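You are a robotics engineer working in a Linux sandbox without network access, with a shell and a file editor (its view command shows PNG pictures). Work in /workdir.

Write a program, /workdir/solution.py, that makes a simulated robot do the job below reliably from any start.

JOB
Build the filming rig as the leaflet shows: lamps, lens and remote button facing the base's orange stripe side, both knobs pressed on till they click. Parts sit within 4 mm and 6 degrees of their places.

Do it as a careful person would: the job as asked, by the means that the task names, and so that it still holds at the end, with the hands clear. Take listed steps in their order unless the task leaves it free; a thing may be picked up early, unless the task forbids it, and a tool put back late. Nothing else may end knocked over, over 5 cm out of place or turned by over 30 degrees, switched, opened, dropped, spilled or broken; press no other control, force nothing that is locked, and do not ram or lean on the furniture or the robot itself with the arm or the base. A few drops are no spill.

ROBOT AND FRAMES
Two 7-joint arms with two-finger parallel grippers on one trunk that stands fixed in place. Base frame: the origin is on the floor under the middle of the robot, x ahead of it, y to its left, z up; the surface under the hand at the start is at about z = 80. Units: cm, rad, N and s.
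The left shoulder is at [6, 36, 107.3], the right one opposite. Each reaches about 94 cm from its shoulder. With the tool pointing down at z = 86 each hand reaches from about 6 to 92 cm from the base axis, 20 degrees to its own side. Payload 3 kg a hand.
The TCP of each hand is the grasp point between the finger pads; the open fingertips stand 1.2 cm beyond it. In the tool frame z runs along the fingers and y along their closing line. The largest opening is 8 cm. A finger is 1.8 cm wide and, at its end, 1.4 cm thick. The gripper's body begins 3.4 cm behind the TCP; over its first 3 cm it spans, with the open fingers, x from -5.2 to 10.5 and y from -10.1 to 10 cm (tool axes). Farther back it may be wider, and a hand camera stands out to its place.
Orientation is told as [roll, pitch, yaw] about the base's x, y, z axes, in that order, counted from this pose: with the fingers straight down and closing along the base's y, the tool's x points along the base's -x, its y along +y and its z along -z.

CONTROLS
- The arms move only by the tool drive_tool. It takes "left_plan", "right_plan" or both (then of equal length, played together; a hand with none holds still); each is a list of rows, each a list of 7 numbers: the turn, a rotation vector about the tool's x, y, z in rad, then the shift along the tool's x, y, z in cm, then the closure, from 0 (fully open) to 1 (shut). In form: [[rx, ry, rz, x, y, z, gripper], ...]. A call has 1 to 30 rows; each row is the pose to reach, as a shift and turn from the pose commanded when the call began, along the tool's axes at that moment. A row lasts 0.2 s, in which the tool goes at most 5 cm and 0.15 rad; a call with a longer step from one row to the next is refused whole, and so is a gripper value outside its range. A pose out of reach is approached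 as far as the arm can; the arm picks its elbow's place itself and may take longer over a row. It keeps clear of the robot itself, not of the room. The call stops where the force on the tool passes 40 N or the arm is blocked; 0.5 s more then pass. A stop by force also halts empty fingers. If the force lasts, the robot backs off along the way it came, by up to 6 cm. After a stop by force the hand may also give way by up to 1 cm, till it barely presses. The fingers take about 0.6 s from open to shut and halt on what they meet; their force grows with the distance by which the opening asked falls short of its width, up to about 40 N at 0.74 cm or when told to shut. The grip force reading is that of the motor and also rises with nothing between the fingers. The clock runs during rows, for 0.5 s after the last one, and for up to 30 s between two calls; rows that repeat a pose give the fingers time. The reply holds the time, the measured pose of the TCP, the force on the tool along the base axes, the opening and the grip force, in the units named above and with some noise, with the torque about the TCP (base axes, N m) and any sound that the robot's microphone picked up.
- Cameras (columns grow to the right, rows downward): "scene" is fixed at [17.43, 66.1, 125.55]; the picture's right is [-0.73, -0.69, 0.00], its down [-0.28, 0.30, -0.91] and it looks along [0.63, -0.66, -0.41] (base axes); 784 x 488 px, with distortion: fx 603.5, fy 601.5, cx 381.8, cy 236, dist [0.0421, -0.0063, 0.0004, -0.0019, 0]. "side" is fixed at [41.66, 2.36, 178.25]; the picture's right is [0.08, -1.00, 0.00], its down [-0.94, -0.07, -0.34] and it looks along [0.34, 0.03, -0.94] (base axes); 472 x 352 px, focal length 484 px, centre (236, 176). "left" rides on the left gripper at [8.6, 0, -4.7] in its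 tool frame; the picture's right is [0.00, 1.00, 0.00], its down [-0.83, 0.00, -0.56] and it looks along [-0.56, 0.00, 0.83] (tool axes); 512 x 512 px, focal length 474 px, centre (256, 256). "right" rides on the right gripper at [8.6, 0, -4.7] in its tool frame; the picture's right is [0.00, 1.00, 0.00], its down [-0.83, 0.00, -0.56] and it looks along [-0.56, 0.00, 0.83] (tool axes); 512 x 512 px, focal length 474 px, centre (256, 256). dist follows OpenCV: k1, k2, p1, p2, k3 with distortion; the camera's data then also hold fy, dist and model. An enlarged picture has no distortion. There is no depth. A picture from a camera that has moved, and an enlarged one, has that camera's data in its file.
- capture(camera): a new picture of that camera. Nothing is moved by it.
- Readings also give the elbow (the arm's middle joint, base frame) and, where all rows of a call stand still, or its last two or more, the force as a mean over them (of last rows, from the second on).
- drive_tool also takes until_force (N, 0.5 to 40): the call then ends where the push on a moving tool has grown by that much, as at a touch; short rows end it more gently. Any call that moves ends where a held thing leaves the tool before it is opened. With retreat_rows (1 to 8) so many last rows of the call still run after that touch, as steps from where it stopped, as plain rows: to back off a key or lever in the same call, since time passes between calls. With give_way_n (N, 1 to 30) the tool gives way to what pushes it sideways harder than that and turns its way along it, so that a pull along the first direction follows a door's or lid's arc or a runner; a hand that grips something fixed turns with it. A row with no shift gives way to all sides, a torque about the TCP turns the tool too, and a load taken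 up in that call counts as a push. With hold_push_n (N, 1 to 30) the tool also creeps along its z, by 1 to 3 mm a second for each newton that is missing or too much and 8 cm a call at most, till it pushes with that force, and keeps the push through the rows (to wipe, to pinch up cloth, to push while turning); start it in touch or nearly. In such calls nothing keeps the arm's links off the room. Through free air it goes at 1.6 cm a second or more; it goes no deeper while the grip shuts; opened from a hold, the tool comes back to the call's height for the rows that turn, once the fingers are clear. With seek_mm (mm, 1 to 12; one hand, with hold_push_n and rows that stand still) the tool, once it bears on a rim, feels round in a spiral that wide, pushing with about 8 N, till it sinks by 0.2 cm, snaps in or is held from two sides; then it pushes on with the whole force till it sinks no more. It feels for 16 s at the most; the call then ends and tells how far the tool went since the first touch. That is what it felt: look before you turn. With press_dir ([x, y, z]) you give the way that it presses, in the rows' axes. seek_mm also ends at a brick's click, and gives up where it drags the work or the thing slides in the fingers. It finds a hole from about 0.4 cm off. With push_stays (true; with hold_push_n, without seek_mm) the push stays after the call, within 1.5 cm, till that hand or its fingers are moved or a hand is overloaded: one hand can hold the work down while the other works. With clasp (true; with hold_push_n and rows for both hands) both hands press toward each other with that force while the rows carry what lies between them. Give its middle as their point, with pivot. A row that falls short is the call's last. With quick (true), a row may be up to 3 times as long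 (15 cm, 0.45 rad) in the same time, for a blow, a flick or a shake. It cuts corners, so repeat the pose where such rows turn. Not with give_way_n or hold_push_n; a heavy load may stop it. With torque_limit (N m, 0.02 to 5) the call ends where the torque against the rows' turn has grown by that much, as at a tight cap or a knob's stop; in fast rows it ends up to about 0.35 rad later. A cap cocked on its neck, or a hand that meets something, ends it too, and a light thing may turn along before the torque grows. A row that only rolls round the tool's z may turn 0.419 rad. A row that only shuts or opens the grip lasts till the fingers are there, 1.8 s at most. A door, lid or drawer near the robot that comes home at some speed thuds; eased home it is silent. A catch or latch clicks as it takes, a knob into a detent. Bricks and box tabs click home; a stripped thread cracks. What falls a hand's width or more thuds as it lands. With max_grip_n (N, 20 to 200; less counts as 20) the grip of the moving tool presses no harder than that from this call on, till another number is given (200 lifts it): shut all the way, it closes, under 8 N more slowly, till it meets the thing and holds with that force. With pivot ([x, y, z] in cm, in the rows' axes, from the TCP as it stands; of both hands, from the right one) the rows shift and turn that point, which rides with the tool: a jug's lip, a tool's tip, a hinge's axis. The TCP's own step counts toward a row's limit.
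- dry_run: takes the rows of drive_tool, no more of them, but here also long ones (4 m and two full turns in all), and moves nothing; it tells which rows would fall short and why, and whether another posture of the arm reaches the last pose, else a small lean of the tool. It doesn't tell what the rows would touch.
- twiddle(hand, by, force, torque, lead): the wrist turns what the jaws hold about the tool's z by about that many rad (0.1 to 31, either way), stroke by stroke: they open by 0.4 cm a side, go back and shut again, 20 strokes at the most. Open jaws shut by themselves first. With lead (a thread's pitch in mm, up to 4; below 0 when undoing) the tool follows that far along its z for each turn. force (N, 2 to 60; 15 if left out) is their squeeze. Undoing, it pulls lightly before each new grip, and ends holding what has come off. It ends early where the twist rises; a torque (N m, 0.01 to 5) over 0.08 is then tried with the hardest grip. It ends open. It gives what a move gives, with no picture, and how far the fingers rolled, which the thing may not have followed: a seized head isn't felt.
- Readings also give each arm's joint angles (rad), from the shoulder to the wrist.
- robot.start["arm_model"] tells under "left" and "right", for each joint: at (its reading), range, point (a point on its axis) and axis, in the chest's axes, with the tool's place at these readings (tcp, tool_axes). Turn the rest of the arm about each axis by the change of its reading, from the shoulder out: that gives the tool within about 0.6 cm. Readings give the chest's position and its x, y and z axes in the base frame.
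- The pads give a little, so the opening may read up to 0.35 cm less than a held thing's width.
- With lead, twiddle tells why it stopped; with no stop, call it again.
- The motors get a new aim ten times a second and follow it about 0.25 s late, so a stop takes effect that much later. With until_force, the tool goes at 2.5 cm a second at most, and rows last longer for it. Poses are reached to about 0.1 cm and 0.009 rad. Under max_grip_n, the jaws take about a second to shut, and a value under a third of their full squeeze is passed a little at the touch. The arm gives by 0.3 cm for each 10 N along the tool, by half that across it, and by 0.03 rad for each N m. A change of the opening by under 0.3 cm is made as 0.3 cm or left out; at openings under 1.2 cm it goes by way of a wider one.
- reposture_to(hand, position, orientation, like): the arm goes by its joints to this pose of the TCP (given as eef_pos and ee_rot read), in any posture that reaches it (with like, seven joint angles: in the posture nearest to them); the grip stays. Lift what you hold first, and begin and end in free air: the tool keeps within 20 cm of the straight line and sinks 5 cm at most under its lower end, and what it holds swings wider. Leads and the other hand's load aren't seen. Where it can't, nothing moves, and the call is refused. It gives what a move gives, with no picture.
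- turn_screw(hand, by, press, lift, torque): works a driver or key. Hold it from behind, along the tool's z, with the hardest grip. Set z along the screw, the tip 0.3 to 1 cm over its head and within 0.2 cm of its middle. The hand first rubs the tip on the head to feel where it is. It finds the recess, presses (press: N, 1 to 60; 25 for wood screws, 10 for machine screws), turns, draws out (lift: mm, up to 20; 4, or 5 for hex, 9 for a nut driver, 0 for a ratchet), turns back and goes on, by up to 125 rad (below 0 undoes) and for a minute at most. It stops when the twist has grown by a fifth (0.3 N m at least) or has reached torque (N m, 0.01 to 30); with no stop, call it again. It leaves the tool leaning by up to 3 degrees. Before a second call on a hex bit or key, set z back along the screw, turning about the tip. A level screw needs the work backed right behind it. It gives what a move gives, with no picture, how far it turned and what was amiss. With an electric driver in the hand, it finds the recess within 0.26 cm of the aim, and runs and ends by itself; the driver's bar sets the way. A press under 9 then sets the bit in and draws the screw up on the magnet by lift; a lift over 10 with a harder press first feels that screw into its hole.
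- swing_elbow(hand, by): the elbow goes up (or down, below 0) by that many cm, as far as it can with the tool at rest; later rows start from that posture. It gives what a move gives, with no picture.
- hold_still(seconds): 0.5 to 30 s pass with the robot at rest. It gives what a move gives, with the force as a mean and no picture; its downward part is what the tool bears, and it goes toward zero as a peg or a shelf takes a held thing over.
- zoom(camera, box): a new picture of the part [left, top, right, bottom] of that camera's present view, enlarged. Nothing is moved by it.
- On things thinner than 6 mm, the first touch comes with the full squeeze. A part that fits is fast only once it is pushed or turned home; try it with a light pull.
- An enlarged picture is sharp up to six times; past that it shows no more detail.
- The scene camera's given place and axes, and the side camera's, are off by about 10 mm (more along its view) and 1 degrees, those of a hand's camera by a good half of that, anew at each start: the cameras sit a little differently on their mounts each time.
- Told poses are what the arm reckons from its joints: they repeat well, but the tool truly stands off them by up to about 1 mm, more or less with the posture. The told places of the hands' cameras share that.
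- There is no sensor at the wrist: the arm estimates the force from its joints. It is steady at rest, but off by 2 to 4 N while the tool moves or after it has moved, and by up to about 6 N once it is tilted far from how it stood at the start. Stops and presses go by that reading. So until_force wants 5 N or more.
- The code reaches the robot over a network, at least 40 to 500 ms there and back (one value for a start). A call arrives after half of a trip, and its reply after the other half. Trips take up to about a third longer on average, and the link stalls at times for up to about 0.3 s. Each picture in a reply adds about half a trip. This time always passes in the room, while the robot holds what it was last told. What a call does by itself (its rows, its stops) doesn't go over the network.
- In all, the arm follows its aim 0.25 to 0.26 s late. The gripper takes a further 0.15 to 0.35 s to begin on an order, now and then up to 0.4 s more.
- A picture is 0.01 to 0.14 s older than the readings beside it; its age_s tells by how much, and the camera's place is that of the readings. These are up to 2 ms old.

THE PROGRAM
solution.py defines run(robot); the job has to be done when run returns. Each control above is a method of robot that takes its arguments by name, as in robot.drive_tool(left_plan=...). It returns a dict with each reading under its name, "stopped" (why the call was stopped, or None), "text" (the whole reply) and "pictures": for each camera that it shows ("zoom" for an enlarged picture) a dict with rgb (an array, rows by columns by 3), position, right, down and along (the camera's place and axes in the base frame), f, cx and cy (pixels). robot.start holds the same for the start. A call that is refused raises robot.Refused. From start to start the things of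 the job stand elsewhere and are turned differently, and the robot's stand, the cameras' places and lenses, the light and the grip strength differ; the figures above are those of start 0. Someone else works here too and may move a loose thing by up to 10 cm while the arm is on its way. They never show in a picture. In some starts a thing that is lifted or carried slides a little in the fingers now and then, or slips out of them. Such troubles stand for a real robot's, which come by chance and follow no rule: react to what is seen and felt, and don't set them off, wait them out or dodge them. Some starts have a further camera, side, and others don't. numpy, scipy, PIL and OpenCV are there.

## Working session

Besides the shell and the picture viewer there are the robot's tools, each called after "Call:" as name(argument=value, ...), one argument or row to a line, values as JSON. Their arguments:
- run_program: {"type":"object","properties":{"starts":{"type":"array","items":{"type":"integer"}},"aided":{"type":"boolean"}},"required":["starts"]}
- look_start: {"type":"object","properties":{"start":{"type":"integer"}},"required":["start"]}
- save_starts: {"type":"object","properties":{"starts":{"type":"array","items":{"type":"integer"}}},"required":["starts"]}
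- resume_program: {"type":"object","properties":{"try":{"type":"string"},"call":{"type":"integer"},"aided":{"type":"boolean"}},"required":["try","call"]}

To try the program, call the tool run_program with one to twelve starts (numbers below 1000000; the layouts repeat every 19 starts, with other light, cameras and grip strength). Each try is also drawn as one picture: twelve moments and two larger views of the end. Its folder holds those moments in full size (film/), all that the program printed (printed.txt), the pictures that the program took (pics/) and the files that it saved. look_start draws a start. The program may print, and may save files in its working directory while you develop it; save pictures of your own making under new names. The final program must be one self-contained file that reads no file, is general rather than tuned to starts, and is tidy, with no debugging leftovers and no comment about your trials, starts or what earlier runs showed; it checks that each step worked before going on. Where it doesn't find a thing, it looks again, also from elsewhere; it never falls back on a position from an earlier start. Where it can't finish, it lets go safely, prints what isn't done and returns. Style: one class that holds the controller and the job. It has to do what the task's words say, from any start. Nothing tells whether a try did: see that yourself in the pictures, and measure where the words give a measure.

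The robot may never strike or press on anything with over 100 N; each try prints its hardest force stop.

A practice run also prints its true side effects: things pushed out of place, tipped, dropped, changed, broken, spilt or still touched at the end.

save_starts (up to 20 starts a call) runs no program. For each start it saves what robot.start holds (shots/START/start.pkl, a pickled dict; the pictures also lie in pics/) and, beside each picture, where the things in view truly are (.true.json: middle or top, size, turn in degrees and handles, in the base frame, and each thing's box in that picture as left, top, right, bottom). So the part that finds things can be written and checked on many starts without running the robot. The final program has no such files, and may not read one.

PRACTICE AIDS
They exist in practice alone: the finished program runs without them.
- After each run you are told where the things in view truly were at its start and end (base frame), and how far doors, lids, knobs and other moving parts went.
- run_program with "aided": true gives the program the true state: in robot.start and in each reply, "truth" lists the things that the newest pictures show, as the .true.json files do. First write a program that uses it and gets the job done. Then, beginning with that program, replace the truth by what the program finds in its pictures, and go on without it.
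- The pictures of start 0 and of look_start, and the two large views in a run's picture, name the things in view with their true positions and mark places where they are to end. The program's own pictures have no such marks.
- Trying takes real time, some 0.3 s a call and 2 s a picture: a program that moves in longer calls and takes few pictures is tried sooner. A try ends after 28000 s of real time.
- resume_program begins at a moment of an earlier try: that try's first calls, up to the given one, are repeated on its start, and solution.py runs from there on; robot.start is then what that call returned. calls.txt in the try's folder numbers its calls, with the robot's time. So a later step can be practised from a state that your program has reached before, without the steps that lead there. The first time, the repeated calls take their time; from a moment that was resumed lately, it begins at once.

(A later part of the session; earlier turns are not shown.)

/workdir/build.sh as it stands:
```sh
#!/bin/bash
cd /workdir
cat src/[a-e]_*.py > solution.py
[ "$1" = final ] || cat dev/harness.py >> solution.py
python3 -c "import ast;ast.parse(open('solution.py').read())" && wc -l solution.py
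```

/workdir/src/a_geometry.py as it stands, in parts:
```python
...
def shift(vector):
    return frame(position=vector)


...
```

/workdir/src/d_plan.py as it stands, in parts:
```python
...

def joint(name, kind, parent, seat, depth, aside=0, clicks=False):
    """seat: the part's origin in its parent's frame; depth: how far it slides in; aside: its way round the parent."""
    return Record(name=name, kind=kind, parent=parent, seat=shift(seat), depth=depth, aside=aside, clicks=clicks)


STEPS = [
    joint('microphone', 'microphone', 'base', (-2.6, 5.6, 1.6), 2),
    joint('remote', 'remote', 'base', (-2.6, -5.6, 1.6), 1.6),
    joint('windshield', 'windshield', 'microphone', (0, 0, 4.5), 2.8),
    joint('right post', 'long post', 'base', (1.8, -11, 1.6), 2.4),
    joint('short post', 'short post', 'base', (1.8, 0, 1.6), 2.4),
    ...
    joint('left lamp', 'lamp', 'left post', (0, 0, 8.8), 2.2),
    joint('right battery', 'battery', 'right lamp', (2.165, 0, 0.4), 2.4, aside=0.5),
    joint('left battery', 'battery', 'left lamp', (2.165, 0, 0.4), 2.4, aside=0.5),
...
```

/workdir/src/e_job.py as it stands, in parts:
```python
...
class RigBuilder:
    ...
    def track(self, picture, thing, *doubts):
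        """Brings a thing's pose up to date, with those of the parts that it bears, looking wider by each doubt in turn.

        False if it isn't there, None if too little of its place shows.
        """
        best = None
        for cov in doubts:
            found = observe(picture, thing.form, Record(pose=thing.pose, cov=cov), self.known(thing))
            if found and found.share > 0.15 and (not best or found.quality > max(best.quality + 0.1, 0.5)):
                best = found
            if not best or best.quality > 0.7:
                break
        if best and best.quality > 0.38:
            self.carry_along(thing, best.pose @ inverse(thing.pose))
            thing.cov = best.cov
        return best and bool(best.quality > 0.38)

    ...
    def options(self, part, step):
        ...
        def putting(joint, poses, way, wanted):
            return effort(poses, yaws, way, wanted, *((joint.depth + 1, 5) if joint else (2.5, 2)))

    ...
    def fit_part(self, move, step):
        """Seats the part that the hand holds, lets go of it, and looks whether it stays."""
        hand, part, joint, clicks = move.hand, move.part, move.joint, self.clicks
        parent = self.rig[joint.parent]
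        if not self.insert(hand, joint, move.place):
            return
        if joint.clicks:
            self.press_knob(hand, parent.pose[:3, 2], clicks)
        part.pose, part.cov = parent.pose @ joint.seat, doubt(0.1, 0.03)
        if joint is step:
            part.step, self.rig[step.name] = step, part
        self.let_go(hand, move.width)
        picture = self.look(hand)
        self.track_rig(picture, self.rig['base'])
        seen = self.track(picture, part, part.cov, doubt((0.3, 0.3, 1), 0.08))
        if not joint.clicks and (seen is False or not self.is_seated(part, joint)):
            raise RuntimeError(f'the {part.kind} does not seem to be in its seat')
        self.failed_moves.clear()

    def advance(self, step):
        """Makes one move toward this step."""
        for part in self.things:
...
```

```bash
cd /workdir && awk '/PLAN right knob/{f=1} f' runs/016_start4/trace.txt | cut -c1-190 | head -150
```

```text
[ 548.9 c264] PLAN right knob left cost 2.6 w1.8  [0.62 0.   1.7 ] [  3. -15.] 12 27.9 -> [ -0. -13.] 0 2.6 cpu 1.6
[ 548.9 c265] drive l 10  [61.32, 40.82, 88.84] F [-0.2, 1.0, -1.6] w 3.06 j [-0.0, 0.2, -0.1, 2.4, -0.1, 0.3, 0.2] 
[ 552.6 c266] picture 71
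[ 552.6 c266]   obs knob q0.94 s1.00 d[0.06 0.06 0.04] [ 0.1 -0.3 -0. ] sd[0.1  0.02 0.09]
[ 552.6 c266]   trk knob True err [ 0.14 -0.01  0.03] tilt 0/0
[ 552.6 c267] drive l 2  [62.47, 40.95, 84.48] F [2.6, 1.8, -0.1] w 3.06 j [-0.0, 0.4, -0.1, 2.3, -0.0, 0.2, 0.2] 
[ 554.5 c268] drive l 6 {'until_force': 10} [63.09, 41.15, 82.07] F [-0.4, 0.6, 1.2] w 3.06 j [-0.0, 0.5, -0.1, 2.3, -0.0, 0.1, 0.2] 
[ 556.5 c269] drive l 1  [63.08, 41.14, 82.07] F [-0.5, 0.6, 1.1] w 1.66 j [-0.0, 0.5, -0.1, 2.3, -0.0, 0.1, 0.2] 
[ 557.8 c270] drive l 2  [63.05, 41.13, 84.62] F [1.5, 0.3, 1.1] w 1.66 j [-0.0, 0.4, -0.1, 2.3, -0.0, 0.2, 0.2] 
[ 558.9 c270] < take True
[ 558.9 c271] drive l 19  [75.53, -6.06, 104.11] F [0.1, 1.0, 1.0] w 1.66 j [0.5, 0.9, 0.1, 0.9, -0.2, 1.2, 0.6] 
[ 563.4 c272] picture 72
[ 563.4 c272]   obs knob q0.75 s0.79 d[-0.02 -0.02  0.19] [-0.1  0.2  0.1] sd[0.09 0.02 0.03]
[ 563.4 c272]   trk knob True err [ 0.18  0.01 -0.05] tilt 3/2
[ 563.4 c272]   obs base q0.81 s0.08 d[-0.1  -0.   -0.02] [-0. -0.  0.] sd[0.02 0.02 0.05]
[ 563.4 c272]   trk base None err [ 0.15 -0.05  0.06] tilt 0/0
[ 563.4 c272]   obs lamp q0.69 s0.74 d[-0.01  0.03 -0.07] [0.1 1.1 0. ] sd[0.03 0.01 0.04]
[ 563.4 c272]   obs lamp q0.70 s0.73 d[-0.    0.03 -0.1 ] [0.1 1.3 0. ] sd[0.04 0.01 0.05]
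[ 563.4 c272]   trk lamp True err [ 0.07 -0.02  0.03] tilt 3/3
[ 563.4 c273] drive l 10 {'until_force': 10} [75.56, -5.99, 100.44] F [1.2, 0.0, 0.9] w 1.66 j [0.5, 0.9, 0.1, 0.9, -0.2, 1.2, 0.6] 
[ 567.7 c274] picture 73
[ 567.7 c274]   obs knob q0.59 s0.67 d[-0.03 -0.    0.01] [0. 0. 0.] sd[0.09 0.02 0.03]
[ 567.7 c274]   obs knob q0.69 s0.59 d[-0.19  0.01 -0.15] [ 0.  12.4  0.1] sd[0.24 0.02 0.08]
[ 567.7 c274]   obs knob q0.59 s0.70 d[-0.1   0.    0.04] [ 0.   0.1 -0. ] sd[0.15 0.02 0.05]
[ 567.7 c274]   trk knob True err [ 0.14 -0.02 -0.23] tilt 4/16
[ 567.7 c274]   obs base q0.82 s0.19 d[-0.11  0.   -0.04] [-0. -0.  0.] sd[0.02 0.02 0.04]
[ 567.7 c274]   trk base True err [ 0.04 -0.04  0.01] tilt 0/0
[ 567.7 c274]   obs lamp q0.78 s0.69 d[0.09 0.01 0.02] [-0.   0.2 -0.1] sd[0.03 0.01 0.03]
[ 567.7 c274]   trk lamp True err [ 0.06 -0.01  0.01] tilt 3/4
[ 567.7 c274] < insert False
[ 567.7 c275] PLAN right knob left cost 1.7 w1.8  [0.442 0.013 1.815] [  0. -12.] 0 1.9 -> [  0. -24.] 0 5.8 cpu 0.2
[ 567.7 c276] drive l 4  [75.65, -6.0, 104.25] F [0.8, 0.5, 0.3] w 1.66 j [0.5, 0.7, 0.1, 1.2, -0.4, 0.9, 0.8] 
[ 571.3 c277] picture 74
[ 571.3 c277]   obs knob q0.63 s0.82 d[0.02 0.01 0.03] [ 0.   0.2 -0. ] sd[0.11 0.02 0.02]
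[ 571.3 c277]   obs knob q0.70 s0.84 d[ 0.09 -0.    0.2 ] [ -0.  -12.3   0. ] sd[0.15 0.02 0.02]
[ 571.3 c277]   obs knob q0.74 s0.86 d[0.09 0.   0.2 ] [  0.  -12.4   0. ] sd[0.15 0.02 0.02]
[ 571.3 c277]   trk knob True err [ 0.09 -0.03  0.04] tilt 8/9
[ 571.3 c277]   obs base None
[ 571.3 c277]   trk base None err [ 0.04 -0.04  0.01] tilt 0/0
[ 571.3 c277]   obs lamp q0.79 s0.47 d[ 0.03 -0.    0.  ] [-0.  -0.   0.1] sd[0.04 0.02 0.03]
[ 571.3 c277]   trk lamp True err [ 0.09 -0.01  0.01] tilt 3/4
[ 571.3 c277] < insert False
[ 571.3 c278] PLAN right knob left cost 1.6 w1.8  [0.7   0.013 1.49 ] [ -0. -24.] 0 4.7 -> [  0. -12.] 0 2.1 cpu 0.2
[ 571.3 c279] drive l 4  [75.91, -6.01, 103.95] F [1.2, 1.2, 0.2] w 1.66 j [0.5, 0.9, 0.1, 0.8, -0.2, 1.3, 0.6] 
[ 574.5 c280] picture 75
[ 574.5 c280]   obs knob q0.60 s0.81 d[-0.01 -0.    0.01] [ 0. -0.  0.] sd[0.09 0.02 0.03]
[ 574.5 c280]   obs knob q0.60 s0.81 d[-0.03  0.    0.01] [ 0. -0. -0.] sd[0.13 0.02 0.05]
[ 574.5 c280]   obs knob q0.60 s0.81 d[-0.04 -0.    0.01] [-0.  0.  0.] sd[0.13 0.02 0.05]
[ 574.5 c280]   trk knob True err [ 0.06 -0.02  0.03] tilt 4/3
[ 574.5 c280]   obs base q0.83 s0.07 d[-0.01 -0.01  0.01] [ 0. -0.  0.] sd[0.02 0.02 0.05]
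[ 574.5 c280]   trk base None err [ 0.04 -0.04  0.01] tilt 0/0
[ 574.5 c280]   obs lamp q0.71 s0.70 d[-0.01 -0.   -0.01] [-0. -0. -0.] sd[0.03 0.01 0.04]
[ 574.5 c280]   trk lamp True err [ 0.09 -0.01  0.01] tilt 3/4
[ 574.5 c281] drive l 10 {'until_force': 10} [75.7, -5.96, 100.38] F [0.9, -1.3, 2.1] w 1.66 j [0.5, 0.9, 0.1, 0.9, -0.2, 1.2, 0.6] 
[ 578.7 c282] picture 76
[ 578.7 c282]   obs knob q0.56 s0.72 d[-0.01  0.    0.  ] [ 0.   0.1 -0. ] sd[0.09 0.02 0.04]
[ 578.7 c282]   obs knob q0.58 s0.72 d[-0.02  0.    0.01] [ 0.   0.1 -0. ] sd[0.15 0.02 0.06]
[ 578.7 c282]   obs knob q0.65 s0.63 d[-0.12  0.   -0.18] [ 0.  12.8  0. ] sd[0.24 0.02 0.08]
[ 578.7 c282]   trk knob True err [ 0.11 -0.07 -0.04] tilt 4/4
[ 578.7 c282]   obs base q0.84 s0.19 d[-0.01  0.   -0.01] [-0. -0.  0.] sd[0.02 0.02 0.04]
[ 578.7 c282]   trk base True err [ 0.03 -0.04  0.01] tilt 0/0
[ 578.7 c282]   obs lamp q0.76 s0.69 d[ 0.    0.01 -0.01] [ 0. -0. -0.] sd[0.03 0.01 0.03]
[ 578.7 c282]   trk lamp True err [ 0.08 -0.   -0.01] tilt 3/3
[ 578.7 c283] drive l 9 {'until_force': 8} [75.64, -6.01, 98.75] F [0.4, 0.6, 2.8] w 1.66 j [0.5, 0.9, 0.1, 0.9, -0.2, 1.1, 0.6] stopped in row 9 (left hand): the force on the too
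[ 582.9 c283] < insert True
[ 582.9 c284] drive l 10 {'until_force': 28} [75.62, -6.09, 98.55] F [0.6, -0.4, 22.8] w 1.66 j [0.5, 0.9, 0.1, 1.0, -0.2, 1.1, 0.6]  heard: snap
[ 585.6 c284] < press_knob 
[ 585.6 c285] drive l 1  [75.64, -6.1, 98.51] F [0.1, 0.9, 1.3] w 2.96 j [0.5, 0.9, 0.1, 1.0, -0.2, 1.1, 0.7] 
[ 587.0 c286] drive l 6  [74.13, -6.04, 105.31] F [1.0, 1.1, 0.5] w 2.96 j [0.5, 0.8, 0.1, 1.0, -0.2, 1.2, 0.7] 
[ 588.9 c287] picture 77
[ 588.9 c287]   obs base q0.83 s0.20 d[-0.   -0.01 -0.01] [ 0. -0.  0.] sd[0.02 0.02 0.04]
[ 588.9 c287]   trk base True err [ 0.02 -0.06 -0.  ] tilt 0/0
[ 588.9 c287]   obs knob q0.50 s0.49 d[ 0.02 -0.02  0.03] [ 0.1 -0.1 -0. ] sd[0.07 0.03 0.06]
[ 588.9 c287]   obs knob q0.50 s0.50 d[ 0.02 -0.02  0.03] [-0.  -0.3  0. ] sd[0.21 0.05 0.18]
[ 588.9 c287]   trk knob True err [ 0.06 -0.04 -0.02] tilt 3/3
[ 588.9 c287] DONE right knob [ 0.02 -0.02  0.03] [ 0.1 -0.1 -0. ] abs [74.86 -6.04 97.88] [0.1 3.4 0.1]
[ 588.9 c288] PLAN left knob left cost 1.7 w1.8  [0.  0.  1.7] [ 0. -0.] -8 18.0 -> [-0.  1.] 0 7.7 cpu 0.6
[ 588.9 c289] drive l 18  [68.22, 40.96, 89.19] F [-0.4, 2.9, 2.9] w 2.96 j [-0.1, 0.5, 0.0, 1.9, -0.0, 0.8, -0.2] 
[ 594.9 c290] picture 78
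[ 594.9 c290]   obs knob q0.95 s1.00 d[0.04 0.01 0.01] [-0.  -0.5 -0. ] sd[0.08 0.02 0.11]
[ 594.9 c290]   trk knob True err [ -6.38  46.97 -16.69] tilt 3/0 BIG
[ 594.9 c291] drive l 2  [68.4, 40.94, 84.69] F [0.9, 2.3, 1.3] w 2.96 j [-0.1, 0.5, 0.0, 1.9, -0.0, 0.7, -0.2] 
[ 596.7 c292] drive l 6 {'until_force': 10} [68.4, 40.91, 82.23] F [0.1, 2.8, -0.2] w 2.96 j [-0.1, 0.6, 0.0, 1.9, -0.0, 0.6, -0.2] 
[ 598.6 c293] drive l 1  [68.41, 40.91, 82.22] F [-0.1, 2.7, -0.3] w 1.67 j [-0.1, 0.6, 0.0, 1.9, -0.0, 0.6, -0.2] 
[ 599.9 c294] drive l 2  [68.41, 40.92, 84.63] F [0.2, 1.3, 0.5] w 1.67 j [-0.1, 0.5, 0.0, 1.9, -0.0, 0.7, -0.2] 
[ 601.0 c294] < take True
[ 601.0 c295] drive l 14  [74.58, 15.96, 104.14] F [0.7, 2.3, -0.3] w 1.67 j [0.2, 0.6, 0.1, 1.3, -0.0, 1.3, 0.3] 
[ 604.5 c296] picture 79
[ 604.5 c296]   obs knob q0.52 s0.49 d[ 0.03 -0.    0.05] [ 0.  0. -0.] sd[0.08 0.02 0.06]
[ 604.5 c296]   obs knob q0.52 s0.49 d[ 0.01 -0.    0.07] [ 0.  -0.3  0. ] sd[0.18 0.02 0.16]
[ 604.5 c296]   obs knob q0.52 s0.49 d[ 0.01 -0.    0.07] [ 0.  -0.3  0. ] sd[0.18 0.02 0.16]
[ 604.5 c296]   trk knob True err [-0.2  21.95  5.34] tilt 3/1 BIG
[ 604.5 c296]   obs base q0.77 s0.24 d[ 0.06 -0.01  0.04] [ 0.   0.  -0.1] sd[0.02 0.02 0.04]
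[ 604.5 c296]   trk base True err [ 0.08 -0.07  0.03] tilt 0/0
[ 604.5 c296]   obs lamp q0.62 s0.78 d[ 0.05 -0.    0.02] [0.1 2.1 0.4] sd[0.03 0.01 0.04]
[ 604.5 c296]   obs lamp q0.62 s0.78 d[ 0.07 -0.   -0.01] [0.1 2.2 0.4] sd[0.04 0.01 0.06]
[ 604.5 c296]   trk lamp True err [ 0.09 -0.08  0.05] tilt 3/3
[ 604.5 c297] drive l 10 {'until_force': 10} [74.99, 15.92, 100.67] F [-0.7, 1.2, 1.0] w 1.67 j [0.2, 0.6, 0.1, 1.3, -0.0, 1.3, 0.3] 
[ 609.3 c298] picture 80
[ 609.3 c298]   obs knob q0.55 s0.49 d[ 0. -0.  0.] [-0.  -0.1 -0. ] sd[0.08 0.02 0.07]
[ 609.3 c298]   obs knob q0.54 s0.49 d[-0.02 -0.    0.02] [-0.  -0.4  0. ] sd[0.17 0.02 0.17]
[ 609.3 c298]   obs knob q0.54 s0.49 d[-0.02 -0.    0.02] [-0.  -0.4  0. ] sd[0.17 0.02 0.17]
[ 609.3 c298]   trk knob True err [ 0.13 21.89  1.84] tilt 3/3 BIG
[ 609.3 c298]   obs base q0.75 s0.25 d[-0.05  0.01 -0.04] [ 0.   0.  -0.1] sd[0.02 0.02 0.04]
[ 609.3 c298]   trk base True err [ 0.04 -0.06 -0.  ] tilt 0/0
[ 609.3 c298]   obs lamp q0.71 s0.70 d[-0.01  0.01 -0.03] [0.  0.2 0.2] sd[0.03 0.01 0.04]
[ 609.3 c298]   trk lamp True err [ 0.07 -0.08 -0.01] tilt 3/4
[ 609.3 c299] drive l 9 {'until_force': 8} [74.91, 15.93, 98.87] F [0.7, 2.3, 3.7] w 1.67 j [0.2, 0.6, 0.1, 1.3, -0.0, 1.2, 0.3] stopped in row 9 (left hand): the force on the too
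[ 613.5 c299] < insert True
[ 613.5 c300] drive l 10 {'until_force': 28} [74.93, 15.91, 98.65] F [0.7, 3.0, 26.4] w 1.67 j [0.2, 0.6, 0.1, 1.3, -0.0, 1.2, 0.3]  heard: snap
[ 616.2 c300] < press_knob 
[ 616.2 c301] drive l 1  [74.89, 15.92, 98.59] F [1.6, 0.9, -1.8] w 2.97 j [0.2, 0.6, 0.1, 1.4, -0.0, 1.2, 0.3] 
[ 617.6 c302] drive l 6  [75.15, 15.98, 105.56] F [1.0, 2.3, -1.2] w 2.97 j [0.2, 0.6, 0.1, 1.2, -0.0, 1.4, 0.3] 
[ 619.5 c303] picture 81
[ 619.5 c303]   obs base q0.78 s0.23 d[0.04 0.01 0.02] [ 0.  -0.  -0.1] sd[0.01 0.02 0.05]
[ 619.5 c303]   trk base True err [ 0.07 -0.06  0.02] tilt 0/0
[ 619.5 c303]   obs knob q0.93 s0.66 d[-0.    0.04 -0.01] [-0.3 -0.4  0. ] sd[0.06 0.03 0.08]
[ 619.5 c303]   trk knob True err [ 0.07 21.97 -0.03] tilt 3/3 BIG
[ 619.5 c303] DONE left knob [-0.    0.04 -0.01] [-0.3 -0.4  0. ] abs [74.87 15.97 97.87] [-0.3  3.1 -0.1]
[ 619.5 c304] drive l 10  [64.55, 18.16, 113.5] F [-1.2, 1.3, 0.3] w 8.0 j [0.1, 0.2, 0.2, 1.7, -0.0, 1.3, -0.6] 
[ 623.3 c305] picture 82
[ 623.3 c306] drive l 16  [65.52, -9.1, 113.55] F [0.8, 0.8, -2.2] w 8.0 j [0.6, 0.8, 0.1, 0.8, -0.1, 1.6, 1.5] 
[ 627.9 c307] picture 83
[ 627.9 c307]   obs base q0.68 s0.66 d[ 0.02 -0.04 -0.07] [-0.  0.  0.] sd[0.02 0.02 0.04]
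[ 627.9 c307]   obs base q0.68 s0.66 d[ 0.03 -0.05 -0.08] [-0. -0.  0.] sd[0.02 0.03 0.05]
[ 627.9 c307]   trk base True err [ 0.09 -0.09 -0.05] tilt 0/0
[ 627.9 c307]   obs base q0.69 s0.64 d[-0.06  0.05 -0.04] [0.  0.  0.1] sd[0.02 0.02 0.04]
[ 627.9 c307]   obs base q0.70 s0.64 d[-0.06  0.05 -0.05] [0.  0.  0.1] sd[0.02 0.03 0.05]
[ 627.9 c307]   trk base True err [ 0.04 -0.05 -0.09] tilt 0/0
[ 627.9 c307]   obs remote q0.80 s0.75 d[ 0.01 -0.05  0.06] [ 0.1  0.9 -0.8] sd[0.05 0.08 0.08]
[ 627.9 c307]   trk remote True err [ 0.04 -0.06 -0.03] tilt 0/0
[ 627.9 c307]   obs remote q0.86 s0.75 d[-0.04  0.04  0.03] [-0.  -0.4  0.9] sd[0.05 0.07 0.09]
[ 627.9 c307]   trk remote True err [-0.01 -0.02 -0.  ] tilt 0/0
[ 627.9 c307]   obs windshield q0.99 s1.00 d[ 0.01 -0.04  0.07] [0.6 1.1 0. ] sd[0.04 0.05 0.08]
[ 627.9 c307]   trk windshield True err [ 0.13 -0.08 -0.09] tilt 0/1
[ 627.9 c307]   obs windshield q0.98 s1.00 d[-0.09 -0.    0.02] [-0.4 -0.2  0. ] sd[0.03 0.06 0.07]
[ 627.9 c307]   trk windshield True err [ 0.04 -0.06 -0.07] tilt 0/0
[ 627.9 c307]   obs cradle q0.72 s0.56 d[ 0.04 -0.07  0.03] [0.3 0.5 0.2] sd[0.04 0.06 0.08]
[ 627.9 c307]   trk cradle True err [ 0.15 -0.11 -0.08] tilt 0/0
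[ 627.9 c307]   obs cradle q0.66 s0.59 d[-0.06  0.07  0.  ] [-0.5 -0.4 -0.6] sd[0.04 0.06 0.08]
[ 627.9 c307]   obs cradle q0.64 s0.54 d[-0.    0.18 -0.12] [ 0.2 -0.4 -0.3] sd[0.11 0.15 0.23]
[ 627.9 c307]   trk cradle True err [ 0.08 -0.03 -0.08] tilt 0/0
[ 627.9 c307]   obs camera q0.81 s0.78 d[ 0.05 -0.03  0.05] [0.7 0.4 0.5] sd[0.05 0.06 0.07]
[ 627.9 c307]   trk camera True err [ 0.08 -0.06 -0.06] tilt 0/1
[ 627.9 c307]   obs camera q0.80 s0.83 d[-0.02  0.02 -0.04] [-0.7 -0.5 -0.7] sd[0.05 0.07 0.07]
[ 627.9 c307]   trk camera True err [ 0.05 -0.02 -0.1 ] tilt 0/1
[ 627.9 c307]   obs lamp q0.54 s0.70 d[ 0.04 -0.01  0.09] [0.1 0.2 0.2] sd[0.04 0.07 0.05]
[ 627.9 c307]   obs lamp q0.55 s0.70 d[-0.01  0.07  0.18] [-0.2  0.1  0.2] sd[0.06 0.13 0.1 ]
[ 627.9 c307]   trk lamp True err [ 0.11 -0.03 -0.02] tilt 3/4
[ 627.9 c307]   obs lamp q0.52 s0.74 d[-0.04 -0.05 -0.02] [-0.4 -0.1 -0.5] sd[0.04 0.03 0.07]
```

```bash
cd /workdir && ls runs/016_start4 && ls runs/016_start4/film && cat runs/016_start4/printed.txt | tail -5; cat dev/simplan.py
```

```text
calls.txt
film
film.png
log.pkl
pics
printed.txt
solution.py
trace.txt
00_0s.png
01_28s.png
02_86s.png
03_111s.png
04_143s.png
05_180s.png
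06_211s.png
07_270s.png
08_334s.png
09_422s.png
10_521s.png
11_641s.png
The rig is built.
time 640.6 done 16
"""plans the whole job offline for a layout, from nominal places"""
import sys; sys.path.insert(0,'/workdir/dev')
from off import *
import json
ST=load('008_start3')['end']
NAMES={'rig base':'base','lamp head':'lamp','battery pack':'battery','camera cradle':'cradle','pocket camera':'camera','stick microphone':'microphone','microphone windshield':'windshield','shutter remote':'remote','lamp knob':'knob'}
def nominal(base):
    b=builder(ST); B=shift([*base,80.5]); b.things=[]; b.rig={}; b.floor=80.5
    def add(k,p): b.things.append(Record(kind=k,form=SHAPES[k],pose=B@shift(p),cov=doubt(.05,.005),lost=False,step=None)); return b.things[-1]
    b.rig['base']=add('base',(0,0,0)); b.racks=[add('narrow rack',(-1,20.5,0)),add('wide rack',(-2,-21.5,0))]
    for k,p in [('long post',(-10,20.5,.4)),('long post',(2,20.5,.4)),('short post',(-4,20.5,.4)),('microphone',(8,20.5,.4)),('lamp',(-10,29,0)),('lamp',(0,29,0)),('cradle',(9.5,31,0)),('knob',(-10,36,0)),('knob',(-4,36,0)),('battery',(-10.5,-30,0)),('battery',(-10.5,-36,0)),('camera',(-2,-33,0)),('windshield',(6.5,-33,0)),('remote',(-8.5,-21.5,.4)),('blue filter',(-2,-21.5,.4)),('orange filter',(4.5,-21.5,.4))]: add(k,p)
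    b.mat=Record(form=SHAPES['mat'],pose=B@shift([-.8,0,0]),lost=False); b.room=[b.mat,*surroundings(b.mat.pose)]
    return b
import time
def go(b,steps=STEPS):
    for st in steps:
        for _ in range(4):
            t0=time.process_time()
            moves=sorted((m for p in b.things if p.kind==st.kind and not p.step for m in b.options(p,st)),key=lambda m:m.cost)
            if not moves: print('  ',st.name,'NONE'); p=[p for p in b.things if p.kind==st.kind and not p.step][0]; p.pose=b.rig[st.parent].pose@st.seat; break
            m=moves[0]; p=m.part
            o=[(np.degrees(bearing(m.hand,t)[0][:2]).round(),round(np.degrees(bearing(m.hand,t)[1])),round(float(spare_reach(m.hand,t)),1), round(float(clearance(t[None],hand_form(m.width,m.width+1.2),b.known(p)+b.room)[0]),2)) for t in (p.pose@m.alike@m.grasp,m.place@m.grasp)]
            print(f'   {st.name:14s}',m.hand.name[0],f'{m.cost:4.1f} w{m.width}','' if m.joint is st else 'STATION '+(m.joint.name if m.joint else str(m.place[:3,3].round())),m.grasp[:3,3].round(2),*o[0],'->',*o[1],f'cpu {time.process_time()-t0:.1f}')
            p.pose=m.place
            if m.joint is st: break
        p.step=st; b.rig[st.name]=p; p.pose=b.rig[st.parent].pose@st.seat
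if __name__=='__main__':
    for a in sys.argv[1:]:
        print(a); go(nominal([float(x) for x in a.split(',')]))
```

View /workdir/runs/016_start4/film.png

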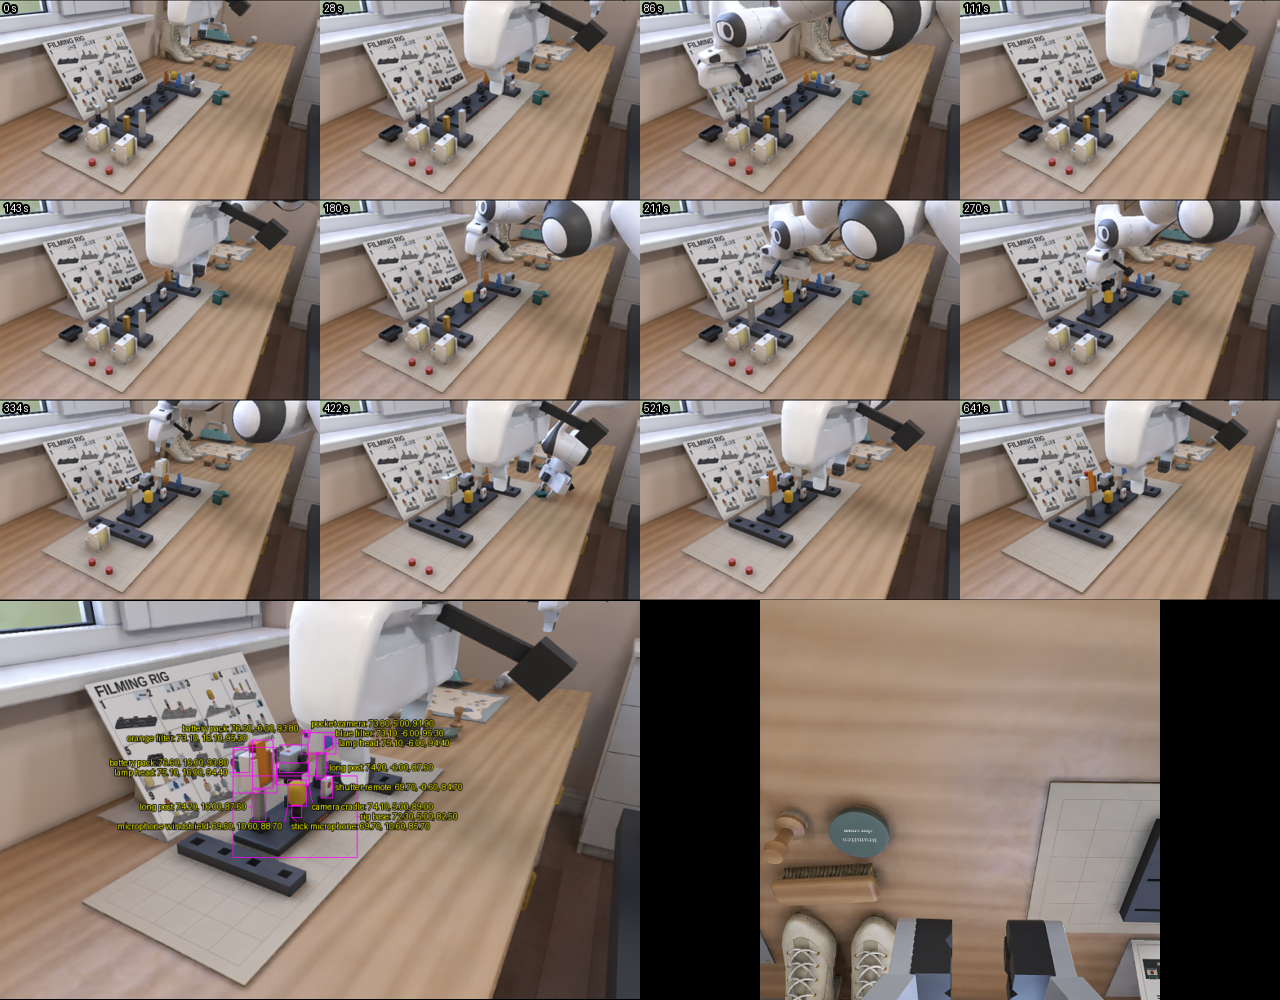

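```bash
cd /workdir && python3 - <<'E'
import re
p='src/e_job.py'; s=open(p).read()
s=s.replace("found.quality > max(best.quality + 0.1, 0.5))","found.quality > max(best.quality + 0.15, 0.5))")
s=s.replace("""            raise RuntimeError(f'the {part.kind} does not seem to be in its seat')
        self.failed_moves.clear()
""","""            raise RuntimeError(f'the {part.kind} does not seem to be in its seat')
        if all(other.parent != joint.name for other in STEPS):
            part.pose = parent.pose @ joint.seat
        self.failed_moves.clear()
""")
s=s.replace("*((joint.depth + 1, 5) if joint else (2.5, 2))","*((joint.rise, 5) if joint else (2.5, 2))")
open(p,'w').write(s)
p='src/d_plan.py'; s=open(p).read()
s=s.replace('''def joint(name, kind, parent, seat, depth, aside=0, clicks=False):
    """seat: the part's origin in its parent's frame; depth: how far it slides in; aside: its way round the parent."""
    return Record(name=name, kind=kind, parent=parent, seat=shift(seat), depth=depth, aside=aside, clicks=clicks)
''','''def joint(name, kind, parent, seat, depth, rise=0, aside=0, clicks=False):
    """A part's seat is its origin in its parent's frame, and depth is how far it slides in.

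    Where it has to pass down beside the parent, it does so from rise over its seat, and so far aside along x.
    """
    return Record(name=name, kind=kind, parent=parent, seat=shift(seat), depth=depth, rise=rise or depth + 1,
                  aside=aside, clicks=clicks)
''')
s=s.replace("2.4, aside=0.5)","2.4, rise=6.5, aside=0.5)")
open(p,'w').write(s)
E
./build.sh && export OMP_NUM_THREADS=1 && (timeout 550 python3 dev/simplan.py 77.3,5 77.3,-5 | grep -E "^7|batt|filter|knob|cradle" & timeout 550 python3 dev/simplan.py 77.3,0 67.3,-15| grep -E "^[67]|batt|filter|knob|cradle" ; wait)
```

```text
1531 solution.py
77.3,0
   cradle         l  3.0 w6.2  [0. 0. 3.] [ -0. -15.] -180 4.5 1.3 -> [ -0. -15.] -180 3.8 0.49 cpu 2.6
   right battery  r  4.7 w1.6 STATION [56. 11. 80.] [0.  0.  4.2] [ 0. -0.] 90 19.6 2.4 -> [ 0. -0.] 135 11.7 2.5 cpu 6.8
   right battery  r  2.0 w3.8  [0.7 0.  4.3] [ 0. -7.] 0 21.6 2.5 -> [ 0. -7.] 0 2.6 0.32 cpu 0.8
   left battery   l  2.2 w3.8  [0.7 0.  4.3] [-5.  5.] -135 23.7 2.5 -> [ 0. -7.] 0 2.6 0.32 cpu 0.4
   orange filter  r  7.9 w0.3  [ 0.  -0.8  7.9] [45. -0.] 90 4.8 2.5 -> [45. -0.] 90 1.9 0.11 cpu 1.0
   blue filter    r  2.4 w0.3  [0.  0.  7.9] [ 0. -0.] 90 9.9 2.2 -> [ 0. -0.] 90 3.7 0.13 cpu 0.6
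   right knob     l  3.8 w1.8 STATION [56.  0. 80.] [0.  0.  1.7] [ 0. -0.] 0 19.2 0.55 -> [ 0. -0.] -30 18.5 0.56 cpu 14.3
   right knob     r  1.5 w1.8  [0.  0.  1.7] [ 3. -6.] 30 20.8 0.48 -> [ 0. -7.] 0 4.8 0.38 cpu 9.1
   left knob      l  1.5 w1.8  [0.  0.  1.7] [ 0. -7.] 0 15.6 0.47 -> [ 0. -7.] 0 4.8 0.38 cpu 1.3
67.3,-15
   cradle         l  1.7 w6.2  [0. 0. 3.] [0. 7.] 0 4.6 1.34 -> [ 0. -7.] -180 1.4 0.52 cpu 0.6
   right battery  r  3.9 w1.6 STATION [ 46. -15.  80.] [0.  0.  4.2] [ 0. -0.] 90 29.1 2.4 -> [ 0. -0.] 0 35.0 2.5 cpu 11.2
   right battery  r  1.2 w3.8  [0.7 0.  4.3] [ 0. -0.] 0 27.0 2.5 -> [ 0. -0.] 0 13.3 0.52 cpu 1.3
   left battery   r  1.4 w3.8  [0.7 0.  4.3] [ 0. -0.] 90 34.7 2.5 -> [ 0. -0.] 0 6.8 0.52 cpu 0.6
   orange filter  r  2.2 w0.3  [0.  0.  7.9] [ 0. -0.] 90 14.8 2.2 -> [ 0. -0.] 90 10.0 0.13 cpu 0.9
   blue filter    r  2.2 w0.3  [0.  0.  7.9] [ 0. -0.] 90 21.3 2.2 -> [ 0. -0.] 90 16.9 0.13 cpu 1.1
   right knob     r  1.4 w1.8  [0.  0.  1.7] [ 0. -0.] 60 3.9 0.55 -> [ 0. -0.] 0 15.4 0.43 cpu 3.9
   left knob      l  1.4 w1.8  [0.  0.  1.7] [ 0. -0.] -30 21.3 0.55 -> [ 0. -0.] 0 4.8 0.43 cpu 2.2
77.3,5
   cradle         l  3.1 w6.2  [0. 0. 3.] [ 0. -7.] -180 2.2 1.3 -> [ 0. -7.] -180 3.5 0.52 cpu 3.0
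   right battery  r  5.7 w1.6 STATION [56. 16. 80.] [0.  0.  4.2] [ 0. -0.] 90 18.9 2.4 -> [ 0. -0.] 135 8.2 2.5 cpu 7.4
   right battery  r  3.1 w3.8  [0.7 0.  4.6] [ 11. -11.] 45 12.4 2.5 -> [  0. -15.] 0 3.4 0.15 cpu 6.8
   left battery   r  4.1 w3.8 STATION [67.  5. 80.] [0.35 0.   4.3 ] [ 0. -0.] 0 19.3 2.5 -> [ 0. -0.] 0 6.9 2.1 cpu 3.4
   left battery   l  1.7 w3.8  [0.7 0.  4.3] [ 0. -7.] 0 13.8 2.1 -> [ 0. -7.] 0 4.1 0.32 cpu 0.5
   orange filter  r  8.2 w0.3 STATION blue filter [0.  0.8 7.9] [15. -0.] 90 3.7 2.5 -> [15. -0.] 90 4.3 0.22 cpu 1.1
   orange filter  l  3.5 w2.4  [0.  0.  7.5] [ -0. -24.] 0 3.9 0.48 -> [ -0. -24.] 0 13.4 0.48 cpu 1.3
   blue filter    r  2.7 w0.3  [0.  0.8 7.9] [15. -0.] 90 10.1 2.5 -> [15. -0.] 90 4.3 0.22 cpu 0.7
   right knob     l  3.2 w1.8  [0.  0.  1.7] [  0. -24.] 0 19.9 0.36 -> [  0. -24.] 0 2.6 0.3 cpu 14.9
   left knob      l  1.4 w1.8  [0.  0.  1.7] [ 0. -0.] 0 19.0 0.55 -> [ 0. -0.] 0 3.7 0.43 cpu 1.3
77.3,-5
   cradle         l  3.3 w6.2  [0. 0. 3.] [ -0. -15.] -180 4.0 1.3 -> [ -0. -15.] -180 1.3 0.49 cpu 3.2
   right battery  r  4.4 w1.6 STATION [56. -5. 80.] [0.  0.  4.2] [ 0. -0.] 90 19.8 2.4 -> [ 0. -0.] 0 21.4 2.5 cpu 8.3
   right battery  r  1.7 w3.8  [0.7 0.  4.3] [ 0. -7.] 0 21.3 2.5 -> [ 0. -7.] 0 4.1 0.32 cpu 1.0
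   left battery   l  3.2 w3.8  [0.7 0.  4.6] [-15.   0.] -90 18.2 2.5 -> [  0. -15.] 0 3.4 0.15 cpu 4.8
   orange filter  r  5.0 w0.3  [0.  0.8 7.9] [34. -0.] 90 4.8 2.5 -> [34. -0.] 90 2.6 0.19 cpu 1.4
   blue filter    r  2.2 w0.3  [0.  0.  7.9] [ 0. -0.] 90 10.7 2.2 -> [ 0. -0.] 90 5.2 0.13 cpu 0.9
   right knob     l  3.7 w1.8 STATION [56.  6. 80.] [0.  0.  1.7] [ 0. -0.] 0 13.1 0.55 -> [ 0. -0.] -30 21.7 0.56 cpu 15.7
   right knob     r  1.4 w1.8  [0.  0.  1.7] [ 0. -0.] 30 14.8 0.56 -> [ 0. -0.] 0 3.7 0.43 cpu 9.5
   left knob      l  1.7 w1.8  [0.  0.  1.7] [ 0. -7.] 0 21.3 0.47 -> [ 0. -7.] 0 3.0 0.38 cpu 1.2
```

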